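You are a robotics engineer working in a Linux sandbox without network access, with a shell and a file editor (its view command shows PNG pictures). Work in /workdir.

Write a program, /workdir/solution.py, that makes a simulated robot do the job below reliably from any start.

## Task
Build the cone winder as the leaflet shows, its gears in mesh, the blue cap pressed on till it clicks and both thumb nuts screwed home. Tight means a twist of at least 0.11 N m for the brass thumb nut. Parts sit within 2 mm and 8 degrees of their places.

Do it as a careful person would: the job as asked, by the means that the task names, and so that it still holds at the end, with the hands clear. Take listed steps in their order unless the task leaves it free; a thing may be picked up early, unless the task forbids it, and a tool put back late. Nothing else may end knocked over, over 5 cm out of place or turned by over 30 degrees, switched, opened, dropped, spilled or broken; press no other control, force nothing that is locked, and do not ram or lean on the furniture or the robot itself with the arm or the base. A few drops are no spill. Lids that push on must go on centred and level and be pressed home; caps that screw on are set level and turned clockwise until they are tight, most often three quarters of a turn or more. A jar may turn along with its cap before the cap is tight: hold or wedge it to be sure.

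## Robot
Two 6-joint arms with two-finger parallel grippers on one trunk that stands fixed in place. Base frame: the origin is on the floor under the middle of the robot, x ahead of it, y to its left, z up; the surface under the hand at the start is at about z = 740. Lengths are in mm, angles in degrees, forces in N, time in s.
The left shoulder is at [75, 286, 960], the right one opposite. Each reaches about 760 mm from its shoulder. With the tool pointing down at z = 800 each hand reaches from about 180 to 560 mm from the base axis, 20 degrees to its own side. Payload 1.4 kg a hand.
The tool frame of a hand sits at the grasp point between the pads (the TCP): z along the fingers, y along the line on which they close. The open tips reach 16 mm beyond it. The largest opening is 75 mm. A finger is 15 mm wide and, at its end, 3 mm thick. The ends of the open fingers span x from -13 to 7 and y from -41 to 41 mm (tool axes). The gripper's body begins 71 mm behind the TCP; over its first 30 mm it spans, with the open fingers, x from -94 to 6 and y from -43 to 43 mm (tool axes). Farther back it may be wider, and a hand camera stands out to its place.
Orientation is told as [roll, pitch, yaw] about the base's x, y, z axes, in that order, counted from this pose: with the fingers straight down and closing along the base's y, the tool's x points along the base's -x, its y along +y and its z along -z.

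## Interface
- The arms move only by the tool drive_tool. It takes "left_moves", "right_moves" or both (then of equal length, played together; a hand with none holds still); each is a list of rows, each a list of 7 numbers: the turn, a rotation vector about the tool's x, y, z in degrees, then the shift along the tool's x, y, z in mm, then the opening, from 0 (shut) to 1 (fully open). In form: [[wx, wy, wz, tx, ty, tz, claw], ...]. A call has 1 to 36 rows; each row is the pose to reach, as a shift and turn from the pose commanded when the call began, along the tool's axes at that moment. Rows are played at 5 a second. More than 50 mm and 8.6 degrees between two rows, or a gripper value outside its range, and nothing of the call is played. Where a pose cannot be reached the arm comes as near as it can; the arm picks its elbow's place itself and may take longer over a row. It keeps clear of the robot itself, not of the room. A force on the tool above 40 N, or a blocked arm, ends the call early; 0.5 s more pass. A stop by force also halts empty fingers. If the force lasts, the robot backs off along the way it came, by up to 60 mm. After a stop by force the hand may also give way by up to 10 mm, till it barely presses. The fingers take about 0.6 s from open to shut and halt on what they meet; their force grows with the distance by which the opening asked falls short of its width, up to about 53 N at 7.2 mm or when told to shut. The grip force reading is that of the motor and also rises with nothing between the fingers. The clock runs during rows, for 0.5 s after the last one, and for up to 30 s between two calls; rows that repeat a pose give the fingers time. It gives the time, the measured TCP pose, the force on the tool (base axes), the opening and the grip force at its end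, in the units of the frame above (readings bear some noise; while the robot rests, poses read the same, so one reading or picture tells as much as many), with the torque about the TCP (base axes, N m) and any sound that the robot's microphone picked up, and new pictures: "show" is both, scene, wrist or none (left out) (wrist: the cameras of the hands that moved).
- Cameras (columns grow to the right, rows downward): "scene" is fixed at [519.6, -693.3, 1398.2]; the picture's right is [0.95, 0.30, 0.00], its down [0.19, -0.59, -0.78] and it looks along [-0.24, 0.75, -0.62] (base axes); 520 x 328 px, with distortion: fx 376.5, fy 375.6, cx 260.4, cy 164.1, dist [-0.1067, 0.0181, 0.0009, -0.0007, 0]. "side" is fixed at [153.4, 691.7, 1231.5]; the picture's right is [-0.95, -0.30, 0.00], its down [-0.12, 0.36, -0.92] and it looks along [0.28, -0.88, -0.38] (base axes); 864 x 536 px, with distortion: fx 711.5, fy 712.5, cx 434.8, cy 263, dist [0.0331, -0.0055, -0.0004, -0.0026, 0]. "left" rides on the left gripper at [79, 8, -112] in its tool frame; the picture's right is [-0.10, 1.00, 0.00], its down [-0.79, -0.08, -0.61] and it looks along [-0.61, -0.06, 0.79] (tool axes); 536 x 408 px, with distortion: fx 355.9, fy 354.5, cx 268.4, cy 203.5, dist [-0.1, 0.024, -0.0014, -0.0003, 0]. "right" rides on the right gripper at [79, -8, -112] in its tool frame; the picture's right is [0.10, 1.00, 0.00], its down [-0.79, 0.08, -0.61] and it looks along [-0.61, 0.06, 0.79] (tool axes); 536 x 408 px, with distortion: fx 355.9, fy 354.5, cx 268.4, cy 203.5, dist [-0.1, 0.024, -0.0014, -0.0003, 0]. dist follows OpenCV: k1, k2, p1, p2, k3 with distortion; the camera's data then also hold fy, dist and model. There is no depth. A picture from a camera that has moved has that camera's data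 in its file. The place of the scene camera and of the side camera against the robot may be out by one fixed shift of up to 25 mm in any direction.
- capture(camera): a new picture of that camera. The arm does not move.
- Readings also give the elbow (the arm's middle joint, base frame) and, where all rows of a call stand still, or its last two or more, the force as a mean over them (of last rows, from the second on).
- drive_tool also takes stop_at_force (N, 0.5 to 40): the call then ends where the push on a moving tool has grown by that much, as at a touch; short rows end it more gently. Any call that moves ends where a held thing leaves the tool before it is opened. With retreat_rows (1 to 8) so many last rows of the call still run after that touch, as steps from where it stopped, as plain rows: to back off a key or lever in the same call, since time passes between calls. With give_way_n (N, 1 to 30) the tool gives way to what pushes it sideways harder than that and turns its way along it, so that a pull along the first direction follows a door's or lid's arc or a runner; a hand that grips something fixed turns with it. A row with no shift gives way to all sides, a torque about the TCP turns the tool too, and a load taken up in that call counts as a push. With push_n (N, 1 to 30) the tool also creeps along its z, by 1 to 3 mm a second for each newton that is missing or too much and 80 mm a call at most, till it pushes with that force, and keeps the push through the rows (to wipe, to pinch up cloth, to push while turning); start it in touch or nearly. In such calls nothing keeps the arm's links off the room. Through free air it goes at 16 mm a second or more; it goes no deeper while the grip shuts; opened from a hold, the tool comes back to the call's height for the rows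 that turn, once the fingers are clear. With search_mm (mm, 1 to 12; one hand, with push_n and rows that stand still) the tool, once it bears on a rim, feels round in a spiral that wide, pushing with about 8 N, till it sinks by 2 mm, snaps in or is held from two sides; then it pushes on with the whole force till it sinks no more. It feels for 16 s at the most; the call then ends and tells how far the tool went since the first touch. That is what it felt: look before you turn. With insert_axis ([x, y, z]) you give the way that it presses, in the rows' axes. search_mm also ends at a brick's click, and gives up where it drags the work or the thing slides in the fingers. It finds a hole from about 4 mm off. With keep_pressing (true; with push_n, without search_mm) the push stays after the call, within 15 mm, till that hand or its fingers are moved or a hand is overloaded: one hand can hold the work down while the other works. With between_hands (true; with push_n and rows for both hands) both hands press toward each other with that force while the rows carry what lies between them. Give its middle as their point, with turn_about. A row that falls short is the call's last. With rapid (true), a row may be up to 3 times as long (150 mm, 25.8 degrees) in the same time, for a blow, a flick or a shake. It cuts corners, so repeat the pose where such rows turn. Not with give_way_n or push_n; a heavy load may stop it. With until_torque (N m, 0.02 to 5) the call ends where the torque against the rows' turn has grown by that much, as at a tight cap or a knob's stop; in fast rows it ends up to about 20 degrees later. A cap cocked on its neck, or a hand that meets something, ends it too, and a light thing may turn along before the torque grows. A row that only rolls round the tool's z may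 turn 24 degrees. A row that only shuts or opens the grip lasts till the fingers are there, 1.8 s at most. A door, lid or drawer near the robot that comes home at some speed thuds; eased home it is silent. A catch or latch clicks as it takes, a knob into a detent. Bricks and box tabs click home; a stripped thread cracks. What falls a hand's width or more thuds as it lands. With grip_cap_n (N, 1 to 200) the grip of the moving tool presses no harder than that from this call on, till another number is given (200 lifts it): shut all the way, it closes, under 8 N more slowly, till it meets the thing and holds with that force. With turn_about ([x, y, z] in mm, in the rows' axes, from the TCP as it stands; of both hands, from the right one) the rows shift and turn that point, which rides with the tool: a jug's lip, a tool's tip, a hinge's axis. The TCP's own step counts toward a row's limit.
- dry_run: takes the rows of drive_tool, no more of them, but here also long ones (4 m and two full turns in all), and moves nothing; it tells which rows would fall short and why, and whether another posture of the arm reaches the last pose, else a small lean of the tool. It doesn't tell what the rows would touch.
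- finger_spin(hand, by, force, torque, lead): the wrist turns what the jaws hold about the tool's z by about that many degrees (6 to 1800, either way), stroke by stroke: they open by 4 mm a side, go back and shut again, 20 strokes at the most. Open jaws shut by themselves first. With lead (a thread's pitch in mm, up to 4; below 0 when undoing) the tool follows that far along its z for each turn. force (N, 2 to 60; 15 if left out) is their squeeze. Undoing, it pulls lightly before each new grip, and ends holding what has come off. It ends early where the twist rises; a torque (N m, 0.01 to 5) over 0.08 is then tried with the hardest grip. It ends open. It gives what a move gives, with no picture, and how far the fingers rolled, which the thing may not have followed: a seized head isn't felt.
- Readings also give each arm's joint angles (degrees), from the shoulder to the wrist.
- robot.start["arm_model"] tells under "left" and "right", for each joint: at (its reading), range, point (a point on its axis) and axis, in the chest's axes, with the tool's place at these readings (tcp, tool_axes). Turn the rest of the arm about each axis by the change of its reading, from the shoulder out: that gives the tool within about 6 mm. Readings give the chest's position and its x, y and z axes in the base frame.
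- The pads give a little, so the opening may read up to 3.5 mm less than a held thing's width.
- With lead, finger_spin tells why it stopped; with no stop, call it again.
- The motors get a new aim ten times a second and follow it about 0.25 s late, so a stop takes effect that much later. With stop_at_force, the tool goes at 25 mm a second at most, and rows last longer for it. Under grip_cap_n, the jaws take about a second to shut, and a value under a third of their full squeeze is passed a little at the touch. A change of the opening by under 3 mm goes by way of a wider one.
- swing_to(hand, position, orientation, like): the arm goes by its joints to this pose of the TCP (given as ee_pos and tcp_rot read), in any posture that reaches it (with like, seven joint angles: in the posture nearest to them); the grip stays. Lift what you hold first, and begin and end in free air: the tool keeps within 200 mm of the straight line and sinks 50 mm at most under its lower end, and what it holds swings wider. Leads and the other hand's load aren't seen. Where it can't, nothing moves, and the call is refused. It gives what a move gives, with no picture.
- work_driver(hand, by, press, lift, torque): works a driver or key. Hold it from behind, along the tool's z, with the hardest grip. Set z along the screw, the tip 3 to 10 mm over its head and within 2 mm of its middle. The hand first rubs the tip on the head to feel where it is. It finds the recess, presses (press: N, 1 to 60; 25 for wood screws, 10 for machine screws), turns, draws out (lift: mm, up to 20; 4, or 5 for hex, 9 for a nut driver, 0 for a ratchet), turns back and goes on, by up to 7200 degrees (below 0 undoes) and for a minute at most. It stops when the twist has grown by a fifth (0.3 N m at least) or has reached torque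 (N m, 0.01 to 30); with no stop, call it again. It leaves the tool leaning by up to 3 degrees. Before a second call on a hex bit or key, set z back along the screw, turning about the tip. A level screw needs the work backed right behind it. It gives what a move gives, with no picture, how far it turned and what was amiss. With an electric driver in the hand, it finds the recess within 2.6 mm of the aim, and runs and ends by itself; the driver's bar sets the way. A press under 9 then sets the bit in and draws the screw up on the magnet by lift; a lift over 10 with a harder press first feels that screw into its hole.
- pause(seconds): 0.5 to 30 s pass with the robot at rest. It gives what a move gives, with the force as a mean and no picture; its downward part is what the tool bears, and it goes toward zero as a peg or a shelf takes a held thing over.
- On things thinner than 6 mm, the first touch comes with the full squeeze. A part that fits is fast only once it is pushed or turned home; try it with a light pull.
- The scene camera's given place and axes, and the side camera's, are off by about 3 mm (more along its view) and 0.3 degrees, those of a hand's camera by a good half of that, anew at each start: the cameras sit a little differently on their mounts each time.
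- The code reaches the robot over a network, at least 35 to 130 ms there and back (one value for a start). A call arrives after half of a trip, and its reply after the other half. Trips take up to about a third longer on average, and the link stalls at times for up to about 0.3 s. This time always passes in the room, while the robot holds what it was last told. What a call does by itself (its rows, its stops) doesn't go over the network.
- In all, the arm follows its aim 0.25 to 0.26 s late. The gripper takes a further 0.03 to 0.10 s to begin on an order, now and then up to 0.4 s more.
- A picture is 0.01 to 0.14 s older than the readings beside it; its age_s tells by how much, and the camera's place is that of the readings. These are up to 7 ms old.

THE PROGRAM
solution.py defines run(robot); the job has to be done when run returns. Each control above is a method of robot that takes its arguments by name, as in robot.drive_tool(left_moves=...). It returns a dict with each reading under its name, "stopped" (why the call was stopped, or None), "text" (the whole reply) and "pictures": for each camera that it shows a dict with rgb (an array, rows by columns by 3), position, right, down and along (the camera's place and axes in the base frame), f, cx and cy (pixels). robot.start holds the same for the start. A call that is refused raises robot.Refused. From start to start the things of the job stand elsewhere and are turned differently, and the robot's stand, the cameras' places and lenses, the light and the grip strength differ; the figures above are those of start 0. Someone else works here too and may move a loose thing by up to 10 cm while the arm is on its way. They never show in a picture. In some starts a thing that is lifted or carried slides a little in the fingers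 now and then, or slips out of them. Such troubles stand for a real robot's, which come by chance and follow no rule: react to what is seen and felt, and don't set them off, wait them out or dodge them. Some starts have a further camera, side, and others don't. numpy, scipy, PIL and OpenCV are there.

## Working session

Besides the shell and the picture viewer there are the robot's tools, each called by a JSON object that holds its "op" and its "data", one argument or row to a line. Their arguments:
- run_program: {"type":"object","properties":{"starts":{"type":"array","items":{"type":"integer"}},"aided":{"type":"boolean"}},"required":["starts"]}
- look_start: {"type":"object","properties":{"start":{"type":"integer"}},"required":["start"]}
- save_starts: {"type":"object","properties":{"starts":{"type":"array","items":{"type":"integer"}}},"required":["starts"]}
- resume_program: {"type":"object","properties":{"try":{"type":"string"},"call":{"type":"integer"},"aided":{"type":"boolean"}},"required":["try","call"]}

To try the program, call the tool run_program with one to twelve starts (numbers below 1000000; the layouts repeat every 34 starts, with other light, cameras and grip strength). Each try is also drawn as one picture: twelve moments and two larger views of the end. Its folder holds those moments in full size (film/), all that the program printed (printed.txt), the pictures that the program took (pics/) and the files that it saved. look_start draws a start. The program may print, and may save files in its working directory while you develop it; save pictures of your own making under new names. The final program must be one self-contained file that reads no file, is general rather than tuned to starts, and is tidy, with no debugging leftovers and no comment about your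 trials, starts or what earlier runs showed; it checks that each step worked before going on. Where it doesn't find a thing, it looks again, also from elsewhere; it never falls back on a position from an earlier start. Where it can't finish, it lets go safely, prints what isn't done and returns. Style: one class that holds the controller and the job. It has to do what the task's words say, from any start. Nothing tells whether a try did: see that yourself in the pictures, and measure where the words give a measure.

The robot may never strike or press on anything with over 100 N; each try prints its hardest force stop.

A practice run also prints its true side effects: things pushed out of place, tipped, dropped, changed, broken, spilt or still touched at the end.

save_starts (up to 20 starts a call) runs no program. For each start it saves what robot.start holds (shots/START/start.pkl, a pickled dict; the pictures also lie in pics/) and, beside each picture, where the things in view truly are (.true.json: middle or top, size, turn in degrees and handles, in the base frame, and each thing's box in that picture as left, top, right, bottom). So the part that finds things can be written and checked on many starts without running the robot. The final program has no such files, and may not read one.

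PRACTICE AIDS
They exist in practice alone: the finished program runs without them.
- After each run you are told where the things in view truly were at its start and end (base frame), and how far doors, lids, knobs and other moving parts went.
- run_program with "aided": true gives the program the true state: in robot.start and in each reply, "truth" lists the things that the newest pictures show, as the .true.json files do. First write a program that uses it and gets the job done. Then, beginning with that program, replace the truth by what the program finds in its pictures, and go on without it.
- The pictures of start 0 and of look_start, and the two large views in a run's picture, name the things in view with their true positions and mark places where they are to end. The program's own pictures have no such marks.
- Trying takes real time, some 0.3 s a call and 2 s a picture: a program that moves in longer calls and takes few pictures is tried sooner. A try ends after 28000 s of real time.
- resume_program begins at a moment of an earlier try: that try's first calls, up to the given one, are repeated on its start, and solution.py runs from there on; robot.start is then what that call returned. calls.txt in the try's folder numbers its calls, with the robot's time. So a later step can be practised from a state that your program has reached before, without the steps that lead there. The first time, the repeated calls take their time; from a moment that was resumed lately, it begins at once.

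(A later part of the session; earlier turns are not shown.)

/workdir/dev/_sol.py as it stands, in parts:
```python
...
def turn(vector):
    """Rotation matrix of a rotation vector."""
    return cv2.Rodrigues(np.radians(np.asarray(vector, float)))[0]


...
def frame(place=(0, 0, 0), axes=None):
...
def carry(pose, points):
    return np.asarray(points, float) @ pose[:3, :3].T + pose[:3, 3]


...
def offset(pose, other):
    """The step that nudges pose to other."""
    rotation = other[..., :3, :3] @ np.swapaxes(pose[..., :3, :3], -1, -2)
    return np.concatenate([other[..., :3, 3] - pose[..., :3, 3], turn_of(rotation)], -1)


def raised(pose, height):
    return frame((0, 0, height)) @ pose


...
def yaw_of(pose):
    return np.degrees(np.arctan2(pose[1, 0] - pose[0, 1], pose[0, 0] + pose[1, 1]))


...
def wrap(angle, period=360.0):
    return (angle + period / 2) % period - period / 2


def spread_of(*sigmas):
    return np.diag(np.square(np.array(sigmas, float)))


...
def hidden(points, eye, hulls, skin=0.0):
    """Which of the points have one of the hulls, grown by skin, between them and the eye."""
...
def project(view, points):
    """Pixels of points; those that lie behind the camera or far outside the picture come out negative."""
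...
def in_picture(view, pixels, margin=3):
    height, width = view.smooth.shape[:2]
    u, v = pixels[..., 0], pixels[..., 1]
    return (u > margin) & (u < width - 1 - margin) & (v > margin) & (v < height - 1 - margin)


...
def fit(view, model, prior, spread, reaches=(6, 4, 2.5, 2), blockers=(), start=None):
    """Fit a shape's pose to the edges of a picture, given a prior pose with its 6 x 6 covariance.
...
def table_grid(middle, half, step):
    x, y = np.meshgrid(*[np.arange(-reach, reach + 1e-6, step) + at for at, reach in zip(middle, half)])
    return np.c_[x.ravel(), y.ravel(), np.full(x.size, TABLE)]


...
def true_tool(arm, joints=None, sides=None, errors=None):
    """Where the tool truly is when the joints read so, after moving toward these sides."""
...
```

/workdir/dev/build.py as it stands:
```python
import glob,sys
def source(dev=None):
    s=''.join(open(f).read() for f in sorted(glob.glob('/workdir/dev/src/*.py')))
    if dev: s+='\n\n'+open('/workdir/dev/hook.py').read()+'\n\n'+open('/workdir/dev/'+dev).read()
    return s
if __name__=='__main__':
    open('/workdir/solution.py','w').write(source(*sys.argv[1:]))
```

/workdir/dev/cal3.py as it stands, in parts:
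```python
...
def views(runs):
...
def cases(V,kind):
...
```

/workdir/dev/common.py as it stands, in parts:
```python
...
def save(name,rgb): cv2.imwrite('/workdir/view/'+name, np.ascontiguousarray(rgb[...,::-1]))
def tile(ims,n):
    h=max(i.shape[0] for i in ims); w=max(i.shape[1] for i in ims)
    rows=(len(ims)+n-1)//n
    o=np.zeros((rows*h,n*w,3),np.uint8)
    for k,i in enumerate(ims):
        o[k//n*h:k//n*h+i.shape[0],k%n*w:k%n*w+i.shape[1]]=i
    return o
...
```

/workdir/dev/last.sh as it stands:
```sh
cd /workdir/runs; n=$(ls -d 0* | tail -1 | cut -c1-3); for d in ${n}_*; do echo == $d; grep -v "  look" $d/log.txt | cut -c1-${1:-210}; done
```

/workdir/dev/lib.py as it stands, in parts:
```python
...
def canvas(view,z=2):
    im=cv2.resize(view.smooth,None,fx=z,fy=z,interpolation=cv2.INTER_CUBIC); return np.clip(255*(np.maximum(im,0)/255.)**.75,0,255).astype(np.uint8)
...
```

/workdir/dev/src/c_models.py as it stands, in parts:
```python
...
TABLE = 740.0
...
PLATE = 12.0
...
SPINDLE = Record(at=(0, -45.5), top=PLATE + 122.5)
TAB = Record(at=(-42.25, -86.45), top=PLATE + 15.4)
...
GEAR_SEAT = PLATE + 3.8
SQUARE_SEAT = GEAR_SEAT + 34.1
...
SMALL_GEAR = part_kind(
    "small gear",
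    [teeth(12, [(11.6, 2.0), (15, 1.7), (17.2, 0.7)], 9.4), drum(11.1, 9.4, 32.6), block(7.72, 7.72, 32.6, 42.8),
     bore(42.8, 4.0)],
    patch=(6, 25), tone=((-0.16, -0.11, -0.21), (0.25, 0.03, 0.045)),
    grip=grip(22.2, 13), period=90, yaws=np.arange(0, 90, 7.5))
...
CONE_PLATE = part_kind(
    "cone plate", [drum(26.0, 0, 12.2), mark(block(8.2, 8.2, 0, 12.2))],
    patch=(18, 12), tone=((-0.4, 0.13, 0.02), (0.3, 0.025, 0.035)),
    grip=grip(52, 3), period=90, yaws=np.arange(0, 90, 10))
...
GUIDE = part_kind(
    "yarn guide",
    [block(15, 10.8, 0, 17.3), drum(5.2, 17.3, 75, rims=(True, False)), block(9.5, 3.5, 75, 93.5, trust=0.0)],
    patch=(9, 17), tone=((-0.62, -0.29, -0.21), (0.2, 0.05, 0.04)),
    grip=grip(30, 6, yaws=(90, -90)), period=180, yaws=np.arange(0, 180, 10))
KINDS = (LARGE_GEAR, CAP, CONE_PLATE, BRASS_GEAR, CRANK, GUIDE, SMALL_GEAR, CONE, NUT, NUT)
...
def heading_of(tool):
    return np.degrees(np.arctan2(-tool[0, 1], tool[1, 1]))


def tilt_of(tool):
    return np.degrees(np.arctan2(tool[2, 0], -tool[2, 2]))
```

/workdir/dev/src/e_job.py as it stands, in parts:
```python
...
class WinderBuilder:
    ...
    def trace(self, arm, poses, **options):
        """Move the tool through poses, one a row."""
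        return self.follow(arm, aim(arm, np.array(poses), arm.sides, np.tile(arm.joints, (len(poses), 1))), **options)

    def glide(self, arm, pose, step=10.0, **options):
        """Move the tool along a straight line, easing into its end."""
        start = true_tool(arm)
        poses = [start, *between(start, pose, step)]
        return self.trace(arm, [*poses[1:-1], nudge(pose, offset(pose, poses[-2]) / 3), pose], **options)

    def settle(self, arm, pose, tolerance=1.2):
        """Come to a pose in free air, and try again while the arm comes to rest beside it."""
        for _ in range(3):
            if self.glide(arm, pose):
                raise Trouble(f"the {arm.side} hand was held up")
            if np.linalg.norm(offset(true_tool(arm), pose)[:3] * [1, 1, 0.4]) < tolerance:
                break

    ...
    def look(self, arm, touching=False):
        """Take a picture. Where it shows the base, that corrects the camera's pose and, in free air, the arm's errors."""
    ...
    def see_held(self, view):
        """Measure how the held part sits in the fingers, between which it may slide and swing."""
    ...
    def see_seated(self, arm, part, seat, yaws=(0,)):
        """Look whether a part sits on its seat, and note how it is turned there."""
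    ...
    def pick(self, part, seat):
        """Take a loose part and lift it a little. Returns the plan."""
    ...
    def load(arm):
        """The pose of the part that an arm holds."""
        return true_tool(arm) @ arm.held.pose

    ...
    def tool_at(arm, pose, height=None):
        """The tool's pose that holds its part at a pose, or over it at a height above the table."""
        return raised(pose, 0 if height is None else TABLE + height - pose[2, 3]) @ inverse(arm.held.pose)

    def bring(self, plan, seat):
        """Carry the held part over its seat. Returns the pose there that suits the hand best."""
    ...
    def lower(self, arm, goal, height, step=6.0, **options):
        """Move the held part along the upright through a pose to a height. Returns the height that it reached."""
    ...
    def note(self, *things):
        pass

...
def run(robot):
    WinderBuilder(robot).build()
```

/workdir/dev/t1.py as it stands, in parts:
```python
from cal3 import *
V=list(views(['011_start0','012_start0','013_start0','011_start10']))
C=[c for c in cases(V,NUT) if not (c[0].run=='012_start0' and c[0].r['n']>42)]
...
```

```bash
cd /workdir/dev; cat > holetest.py <<'EOF'
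def seek(self, arm, goal, top, catch, depth, sweep):
    spots = table_grid((0, 0), (6, 6), 0.5)[:, :2]
    near = np.exp(-np.square(spots[:, None] - spots).sum(2) / (catch ** 2 + 2))
    odds = (1 + np.square(spots).sum(1) / 8) ** -2.5
    tool = true_tool(arm)
    out = turn([0, 0, heading_of(tool)])[:2, 0]
    slide = out * max(0, -tilt_of(tool) - 15) / 4
    trail = []
    for attempt in range(14):
        spot = spots[np.argmax(near @ odds)]
        drag = out * max(0, sweep - slide @ out)
        first = spot - 0.4 * slide - 0.35 * drag
        aimed = frame((*first, 0)) @ goal
        self.settle(arm, self.tool_at(arm, aimed, top + 4), 1.5)
        self.trace(arm, [self.tool_at(arm, aimed, top + h) for h in (1, -1.5, -2.5)], touching=True)
        p0 = offset(goal, self.load(arm)); z0 = self.load(arm)[2, 3] - TABLE - top
        self.trace(arm, [self.tool_at(arm, frame((*(drag * k), 0)) @ aimed, top - h) for k, h in ((0, 5), (.2, 7), (.4, 7.5), (.6, 8), (.8, 8), (1, 8))], touching=True)
        p1 = offset(goal, self.load(arm)); z1 = self.load(arm)[2, 3] - TABLE - top
        trail.append('(%.1f,%.1f,%.1f>%.1f,%.1f,%.1f)' % (*p0[:2], z0, *p1[:2], z1))
        if z1 < -depth / 2:
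            return attempt + 1, trail
        slide = (p1 - p0)[:2] * (1 if not sweep else 0) + slide * (1 if sweep else 0)
        way = np.linspace(p0[:2], p1[:2], 8)
        odds *= 1 - 0.85 * np.exp(-np.square(np.square(spots[:, None] - way).sum(2).min(1) / catch ** 2))
        self.lower(arm, aimed, top + 8)
    return 99, trail

def trials(w, arm, goal, top, catch, depth, n=7):
    rng = np.random.default_rng(1); note = w.note; held = arm.held.pose
    for k in range(n):
        bias = rng.normal(size=2) * (1.5, 0.8); bias = turn([0, 0, heading_of(true_tool(arm))]) @ np.r_[bias, 0]
        for sweep in (0, 7):
            w.note = lambda *a: None
            w.settle(arm, w.tool_at(arm, goal, top + 14), 3); w.settle(arm, w.tool_at(arm, goal, top + 9), 3); w.see_held(w.look(arm)); w.note = note
            w.note = lambda *a: None
            count, trail = seek(w, arm, frame(bias) @ goal, top, catch, depth, sweep); w.note = note
            w.note('TRIAL', k, 'sweep', sweep, 'hole at', -bias[:2], 'tries', count, ' '.join(trail[-3:]))
            w.note = lambda *a: None
            w.lower(arm, goal, top + 10); w.note = note
EOF
(cat holetest.py; cat <<'EOF'
RESUME = ('016_start0', 'tight')
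def experiment(w):
    arm = w.arms[1]; w.glide(arm, raised(true_tool(arm), 25)); w.parts[9].seated = True
    part, seat = w.part(GUIDE), w.seat(TAB.at, PLATE, TAB.top, 90, GUIDE.period)
    plan = w.pick(part, seat); arm, goal = plan.arm, w.bring(plan, seat)
    trials(w, arm, goal, seat.top + 1, 1.5, 7)
EOF
) > x12.py; python build.py x12.py
```

```text
(no output)
```

{"op": "resume_program", "data": {
  "try": "016_start0",
  "call": 370,
  "aided": true
}}

```text
start 0: the program ran to its end; ended at 820 s after 165 calls; force stops 0; side effects: winder guide is still touched; picture: runs/020_start0/film.png
truly, at the start (base frame, mm): large gear wheel middle [471.0, 161.0, 763.0], turned -103.0 degrees; brass gear wheel middle [479.0, -189.0, 749.0], turned -75.0 degrees; small gear wheel middle [411.0, -185.0, 762.0], turned -79.0 degrees; crank handle middle [365.0, 159.0, 766.0], turned -115.0 degrees; cone plate middle [288.0, -140.0, 746.0], turned -59.0 degrees; winding cone middle [353.0, -243.0, 770.0], turned -81.0 degrees; yarn guide middle [451.0, -284.0, 787.0], turned -124.0 degrees; brass thumb nut middle [374.0, 85.0, 747.0], turned -90.0 degrees; brass thumb nut middle [275.0, 32.0, 747.0], turned -57.0 degrees; blue cap middle [246.0, 96.0, 747.0], turned -71.0 degrees; black peg middle [380.0, 265.0, 761.0], turned -90.0 degrees; black peg middle [420.0, 265.0, 761.0], turned -90.0 degrees; black peg middle [380.0, 305.0, 761.0], turned -90.0 degrees; black peg middle [460.0, 265.0, 761.0], turned -90.0 degrees; black peg middle [420.0, 305.0, 761.0], turned -90.0 degrees; black peg middle [380.0, 345.0, 761.0], turned -90.0 degrees
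truly, at the end (base frame, mm): large gear wheel middle [465.0, 26.0, 779.0], turned -90.0 degrees; brass gear wheel middle [465.0, -35.0, 765.0], turned -14.0 degrees; small gear wheel middle [465.0, -73.0, 778.0], turned -79.0 degrees; crank handle middle [465.0, 51.0, 816.0], turned -90.0 degrees; cone plate middle [465.0, -73.0, 796.0], turned -169.0 degrees; winding cone middle [465.0, -72.0, 832.0], turned -81.0 degrees; yarn guide middle [425.0, -112.0, 826.0], turned -89.0 degrees; brass thumb nut middle [389.0, 42.0, 747.0], turned -176.0 degrees; brass thumb nut middle [465.0, 26.0, 810.0], turned 17.0 degrees; blue cap middle [465.0, -35.0, 782.0], turned -102.0 degrees; black peg middle [380.0, 345.0, 761.0], turned -90.0 degrees; black peg middle [420.0, 345.0, 761.0], turned -90.0 degrees; black peg middle [420.0, 305.0, 761.0], turned -90.0 degrees; black peg middle [460.0, 345.0, 761.0], turned -90.0 degrees; black peg middle [420.0, 265.0, 761.0], turned -90.0 degrees; leaflet middle [705.0, -81.0, 873.0], turned -86.0 degrees
```

```bash
cd /workdir/dev; ./last.sh 200; (cat holetest.py; cat <<'EOF'
RESUME = ('013_start0', 'cap')
def experiment(w):
    part, under = w.part(CONE_PLATE), w.part(SMALL_GEAR)
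    w.see_seated(w.arms[0], under, under.pose)
    seat = w.seat(SPINDLE.at, SQUARE_SEAT, SPINDLE.top, wrap(yaw_of(under.pose), 90), 90)
    plan = w.pick(part, seat); arm, goal = plan.arm, w.bring(plan, seat)
    w.settle(arm, w.tool_at(arm, goal, seat.top + 5), 2.0); w.lower(arm, goal, 66)
    trials(w, arm, goal, GEAR_SEAT + 42.8, 1.5, 7)
EOF
) > x13.py; python build.py x13.py
```

```text
== 020_start0
[371 628/3] plan yarn guide right 35.00 -35.99 0.00 4.13
[374 636/10] located 0.77 [-0.2 -0.8 -1.3 -0.   0.   2.4] [([451.0, -284.0, 787.0], -124.0, 0, [740.0, 833.0])]
[379 643/18] at grip 0.69 [-1.6  0.9  0.7  0.   0.1 -0. ]
[382 646/22] held 29.40 0.79 99.10 [-0.8  0.4  0.4  0.4  0.9 -0.3] [ 442.2 -275.4  757.7    0.9    1.    56.2] [([451.0, -284.0, 805.0], -124.0, 0, [759.0, 852.0])]
[384 648/27] held 29.30 0.67 84.14 [-0.4 -0.1  0.1 -0.1  0.1 -0.8] [ 417.2 -105.3  783.     0.1    0.2   88.8] [([426.0, -113.0, 830.0], -90.0, 1, [783.0, 877.0])]
[391 656/38] TRIAL 0 sweep 0 hole at [-0.5 -0.7] tries 1 (-3.1,0.1,-0.5>-3.3,-0.2,-9.2)
[400 666/54] TRIAL 0 sweep 7 hole at [-0.5 -0.7] tries 1 (-3.3,0.1,-2.1>-3.4,0.3,-9.0)
[407 673/67] TRIAL 1 sweep 0 hole at [-0.5  1. ] tries 1 (-2.6,-0.0,-0.5>-3.0,0.4,-8.3)
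[415 682/83] TRIAL 1 sweep 7 hole at [-0.5  1. ] tries 1 (-3.3,0.5,-2.1>-2.4,0.7,-7.9)
[435 706/121] TRIAL 2 sweep 0 hole at [-1.3 -0.4] tries 3 (-0.1,1.5,1.6>2.2,2.9,1.3) (1.0,-1.1,1.1>6.3,1.3,1.0) (-3.5,-1.3,-2.9>-3.6,-1.6,-8.4)
[454 728/154] TRIAL 2 sweep 7 hole at [-1.3 -0.4] tries 3 (0.0,1.9,1.5>5.8,5.1,1.2) (-1.2,0.8,1.4>5.1,3.5,1.5) (-2.9,-1.0,0.0>-3.3,-1.3,-8.6)
[461 736/168] TRIAL 3 sweep 0 hole at [ 0.8 -0.4] tries 1 (-1.9,0.0,-1.6>-2.0,-0.3,-7.8)
[475 752/194] TRIAL 3 sweep 7 hole at [ 0.8 -0.4] tries 2 (-1.7,1.7,1.6>2.0,3.4,1.3) (-1.7,-0.8,-2.8>-1.8,-1.2,-8.4)
[483 760/210] TRIAL 4 sweep 0 hole at [-0.5 -0.2] tries 1 (-2.7,0.3,-0.7>-2.9,-0.8,-8.1)
[490 768/222] TRIAL 4 sweep 7 hole at [-0.5 -0.2] tries 1 (-2.8,-0.4,-0.2>-3.2,-0.2,-8.7)
[498 777/238] TRIAL 5 sweep 0 hole at [-0.  -0.4] tries 1 (-2.0,-0.3,-2.0>-2.6,-0.5,-6.8)
[507 787/254] TRIAL 5 sweep 7 hole at [-0.  -0.4] tries 1 (-2.5,-0.1,-2.5>-2.5,-0.0,-8.5)
[525 808/283] TRIAL 6 sweep 0 hole at [1.1 0.2] tries 3 (1.9,3.8,1.4>4.5,5.6,1.1) (1.0,0.5,1.1>4.5,2.3,1.1) (-1.2,-0.9,-1.2>-1.4,-0.4,-7.7)
[534 818/300] TRIAL 6 sweep 7 hole at [1.1 0.2] tries 1 (-1.5,0.8,-0.1>-1.7,0.4,-8.4)
```

{"op": "resume_program", "data": {
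  "try": "013_start0",
  "call": 149,
  "aided": true
}}

```text
start 0: the program ran to its end; ended at 541 s after 240 calls; force stops 0; side effects: winder plate is still touched; picture: runs/021_start0/film.png
truly, at the start (base frame, mm): large gear wheel middle [471.0, 161.0, 763.0], turned -103.0 degrees; brass gear wheel middle [479.0, -189.0, 749.0], turned -75.0 degrees; small gear wheel middle [411.0, -185.0, 762.0], turned -79.0 degrees; crank handle middle [365.0, 159.0, 766.0], turned -115.0 degrees; cone plate middle [288.0, -140.0, 746.0], turned -59.0 degrees; winding cone middle [353.0, -243.0, 770.0], turned -81.0 degrees; yarn guide middle [451.0, -284.0, 787.0], turned -124.0 degrees; brass thumb nut middle [374.0, 85.0, 747.0], turned -90.0 degrees; brass thumb nut middle [275.0, 32.0, 747.0], turned -57.0 degrees; blue cap middle [246.0, 96.0, 747.0], turned -71.0 degrees; black peg middle [380.0, 265.0, 761.0], turned -90.0 degrees; black peg middle [420.0, 265.0, 761.0], turned -90.0 degrees; black peg middle [380.0, 305.0, 761.0], turned -90.0 degrees; black peg middle [460.0, 265.0, 761.0], turned -90.0 degrees; black peg middle [420.0, 305.0, 761.0], turned -90.0 degrees; black peg middle [380.0, 345.0, 761.0], turned -90.0 degrees
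truly, at the end (base frame, mm): large gear wheel middle [465.0, 26.0, 779.0], turned -89.0 degrees; brass gear wheel middle [465.0, -35.0, 765.0], turned -14.0 degrees; small gear wheel middle [465.0, -73.0, 778.0], turned -79.0 degrees; crank handle middle [465.0, 52.0, 815.0], turned -89.0 degrees; cone plate middle [466.0, -74.0, 813.0], turned -169.0 degrees; winding cone middle [353.0, -243.0, 770.0], turned -81.0 degrees; yarn guide middle [451.0, -284.0, 787.0], turned -124.0 degrees; brass thumb nut middle [374.0, 85.0, 747.0], turned -90.0 degrees; brass thumb nut middle [275.0, 32.0, 747.0], turned -57.0 degrees; blue cap middle [465.0, -35.0, 782.0], turned -102.0 degrees; black peg middle [380.0, 345.0, 761.0], turned -90.0 degrees; leaflet middle [705.0, -81.0, 873.0], turned -86.0 degrees; black peg middle [380.0, 305.0, 761.0], turned -90.0 degrees; black peg middle [420.0, 345.0, 761.0], turned -90.0 degrees; black peg middle [380.0, 265.0, 761.0], turned -90.0 degrees; black peg middle [420.0, 305.0, 761.0], turned -90.0 degrees
```

```bash
cd /workdir/dev; ./last.sh 200
```

```text
== 021_start0
[151 252/4] seated small gear 0.55 79.22 [-0.1 -0.5 -0.1  0.2 -0.2 -1.3] [([465.0, -72.0, 778.0], -79.0, 0, [756.0, 799.0])]
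[151 252/5] plan cone plate right 25.00 72.00 -38.23 1.93
[153 258/14] located 0.42 [ 0.9 -6.5  0.2 -0.2  0.  -0.1] [([288.0, -140.0, 746.0], -59.0, 0, [740.0, 752.0])]
[157 263/19] at grip 0.40 [ 1.9 -1.   0.8 -0.  -0.2 -0.1]
[160 266/23] held 52.50 0.45 64.40 [ 0.4  0.6 -0.3 -0.8  0.4  0.2] [ 280.9 -134.4  760.5   -0.9    0.8   30.8] [([288.0, -139.0, 766.0], -59.0, 0, [760.0, 772.0])]
[162 270/30] held 52.50 0.60 83.90 [ 0.9 -0.6 -0.6  0.6  0.2  0.1] [420.5 -35.7 889.    0.    0.6 -79.3] [([429.0, -45.0, 893.0], -169.0, 1, [887.0, 900.0])]
[164 272/33] held 52.50 0.60 83.41 [ 0.6 -0.4 -0.4 -0.1 -0.4  0.3] [459.6 -63.4 889.3   0.9  -0.1 -78.9] [([467.0, -73.0, 895.0], -169.0, 1, [888.0, 902.0])]
[166 276/39]   lowered to 66 [ 0.5  0.8  0.2  0.3 -0.2 -0.1] [0.9, 0.7, 0.5] 52.50
[173 284/50] TRIAL 0 sweep 0 hole at [-0.8 -0.2] tries 1 (-2.0,0.5,-3.5>-2.1,0.3,-8.8)
[180 292/62] TRIAL 0 sweep 7 hole at [-0.8 -0.2] tries 1 (-1.3,1.1,-1.3>-1.5,0.7,-8.8)
[202 318/101] TRIAL 1 sweep 0 hole at [0.3 1.1] tries 4 (1.2,0.6,-0.6>1.2,0.8,-1.0) (-1.0,-2.2,0.2>-0.9,-1.8,-0.2) (-0.9,2.3,-4.3>-1.1,1.7,-9.2)
[217 336/126] TRIAL 1 sweep 7 hole at [0.3 1.1] tries 3 (0.5,1.6,0.8>0.5,1.8,-1.9) (-1.3,1.1,0.2>0.3,1.7,-2.1) (-1.6,0.9,-0.1>-0.2,1.4,-6.0)
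[274 408/231] TRIAL 2 sweep 0 hole at [-1.3  0.6] tries 12 (2.3,-0.3,-0.2>2.5,-0.7,-0.7) (1.9,2.3,-0.1>2.1,2.3,-0.3) (-2.5,1.3,-3.3>-3.0,1.8,-7.6)
[284 418/248] TRIAL 2 sweep 7 hole at [-1.3  0.6] tries 1 (-1.5,2.7,-0.6>-1.4,1.5,-6.2)
[293 428/264] TRIAL 3 sweep 0 hole at [ 0.3 -0.9] tries 1 (-0.9,0.8,-2.1>-1.1,0.7,-7.8)
[305 442/285] TRIAL 3 sweep 7 hole at [ 0.3 -0.9] tries 2 (-1.0,3.6,-0.5>-0.5,3.5,-0.9) (-1.7,1.7,-1.1>-0.4,-0.1,-9.7)
[342 488/353] TRIAL 4 sweep 0 hole at [-0.6  0.2] tries 8 (1.0,-2.7,-0.4>1.2,-2.9,-0.7) (1.4,4.0,-0.3>1.7,3.4,-1.0) (-2.3,1.6,-0.7>-1.9,1.3,-5.8)
[349 496/364] TRIAL 4 sweep 7 hole at [-0.6  0.2] tries 1 (-2.6,2.8,-1.2>-0.8,0.6,-9.2)
[358 506/380] TRIAL 5 sweep 0 hole at [-0.3 -0.3] tries 1 (0.8,1.2,-0.7>-1.0,0.9,-3.9)
[366 514/395] TRIAL 5 sweep 7 hole at [-0.3 -0.3] tries 1 (-1.5,2.2,0.3>-0.3,0.5,-6.0)
[374 523/410] TRIAL 6 sweep 0 hole at [ 0.9 -0.6] tries 1 (-0.3,0.8,-1.1>-0.2,1.3,-6.6)
[388 539/433] TRIAL 6 sweep 7 hole at [ 0.9 -0.6] tries 2 (-1.2,4.4,-0.1>0.0,3.3,-0.7) (-2.4,1.5,-0.2>-0.2,-0.1,-7.2)
```

```bash
cd /workdir/dev; cat > t2.py <<'EOF'
from cal3 import *
ims=[]
V=list(views(['011_start0','013_start0','019_start0','011_start10']))
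L=[]
for v in V:
    p=carry(v.r['base'],[*TAB.at,20]); u=project(v,p[None])[0]
    if in_picture(v,u,35) and not hidden(p[None],v.eye[:3,3],v.blockers)[0]: L.append((np.linalg.norm(p-v.eye[:3,3]),v,u))
L.sort(key=lambda t:t[0]); seen=set()
for d,v,u in L:
    key=(v.run,int(v.eye[0,3]//25),int(v.eye[1,3]//25),len([1 for t in v.r['truth'] if t['name'][:4]=='yarn' and t['centre'][2]<805 and t['centre'][1]>-130]))
    if key in seen: continue
    seen.add(key); im=canvas(v,4); sz=int(60*356/d*4)
    im=np.ascontiguousarray(cv2.resize(cv2.getRectSubPix(im,(sz,sz),tuple(map(float,u*4))),(400,400),interpolation=cv2.INTER_AREA)[::-1,::-1]); cv2.putText(im,'%s %d'%(v.run,v.r['n']),(3,20),0,.6,(255,0,0),2); ims.append(im)
save('a.png',tile(ims[:8],4))
EOF
python t2.py
```

```text
(no output)
```

View /workdir/view/a.png

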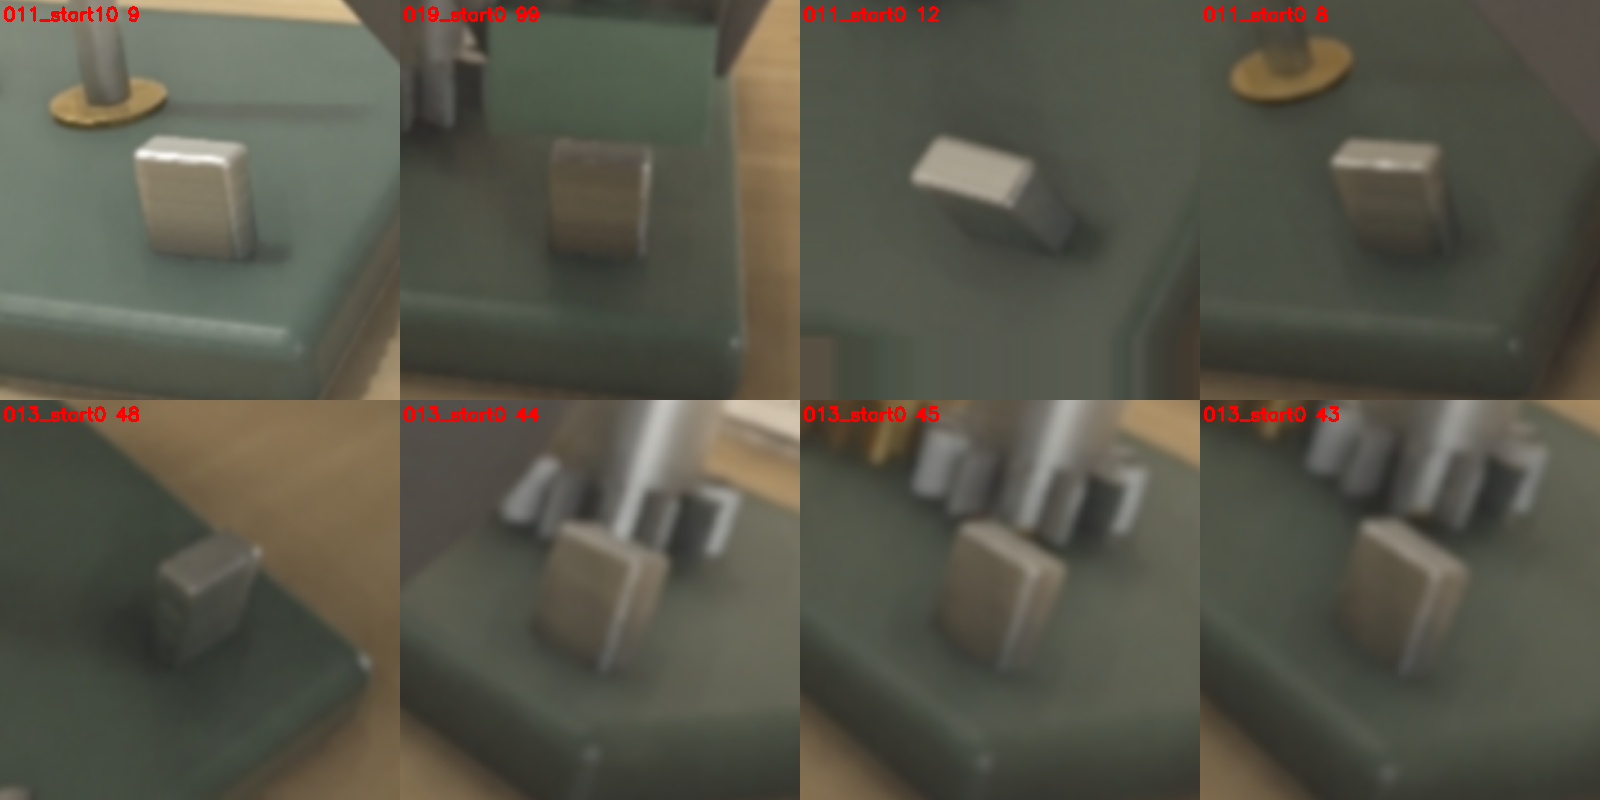

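```bash
cd /workdir/dev; cat > t3.py <<'EOF'
from cal3 import *
V=list(views(['011_start0','012_start0','013_start0','011_start10','019_start0','021_start0']))
for kind in KINDS.values():
    C=cases(V,kind); R={}
    for v,pose,po,others,tilt in C:
        if tilt>0: continue
        f=max((fit(v,kind.model,pose,spread_of(.3,.3,3,.2,.2,2),(4,3,2,2),others,start=raised(pose,z)) for z in (-2,0,2)),key=lambda f:f.support)
        if f.support>.45: R.setdefault((v.run[3:],'table' if pose[2,3]<741 else 'up'),[]).append(offset(pose,f.pose)[:3])
    print(kind.name, '; '.join('%s %s n%d %s'%(*k,len(r),np.median(r,0).round(1)) for k,r in R.items()))
EOF
python t3.py
```

```text
small gear _start0 table n2 [-0.3 -0.6 -1.3]; _start0 up n48 [ 0.  -0.1 -1.3]; _start10 table n2 [-0.3 -0.6 -1.8]; _start10 up n4 [-0.2  0.2 -1.4]
brass gear _start0 table n3 [-0.  -0.8 -0.9]; _start0 up n48 [-0.1  0.2 -1. ]
large gear _start0 table n3 [-0.2  1.  -1.8]; _start0 up n27 [-0.3  0.1 -0.9]
crank 
cone plate _start0 up n23 [-0.1  0.  -1.6]; _start0 table n1 [ 0.2 -0.1 -2.1]
blue cap _start0 up n13 [-0.1  0.1 -2.1]
cone _start0 up n13 [-0.  -0.2 -0.2]
thumb nut _start0 table n12 [-0.  -0.  -0.3]; _start0 up n5 [ 0.1 -0.  -0.1]; _start10 table n1 [-0.1  0.3  0.8]
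yarn guide _start0 table n4 [-0.6 -0.9 -1.3]; _start10 table n2 [-0.7 -1.1 -1.5]; _start0 up n8 [-0.1 -0.1 -1.7]
```

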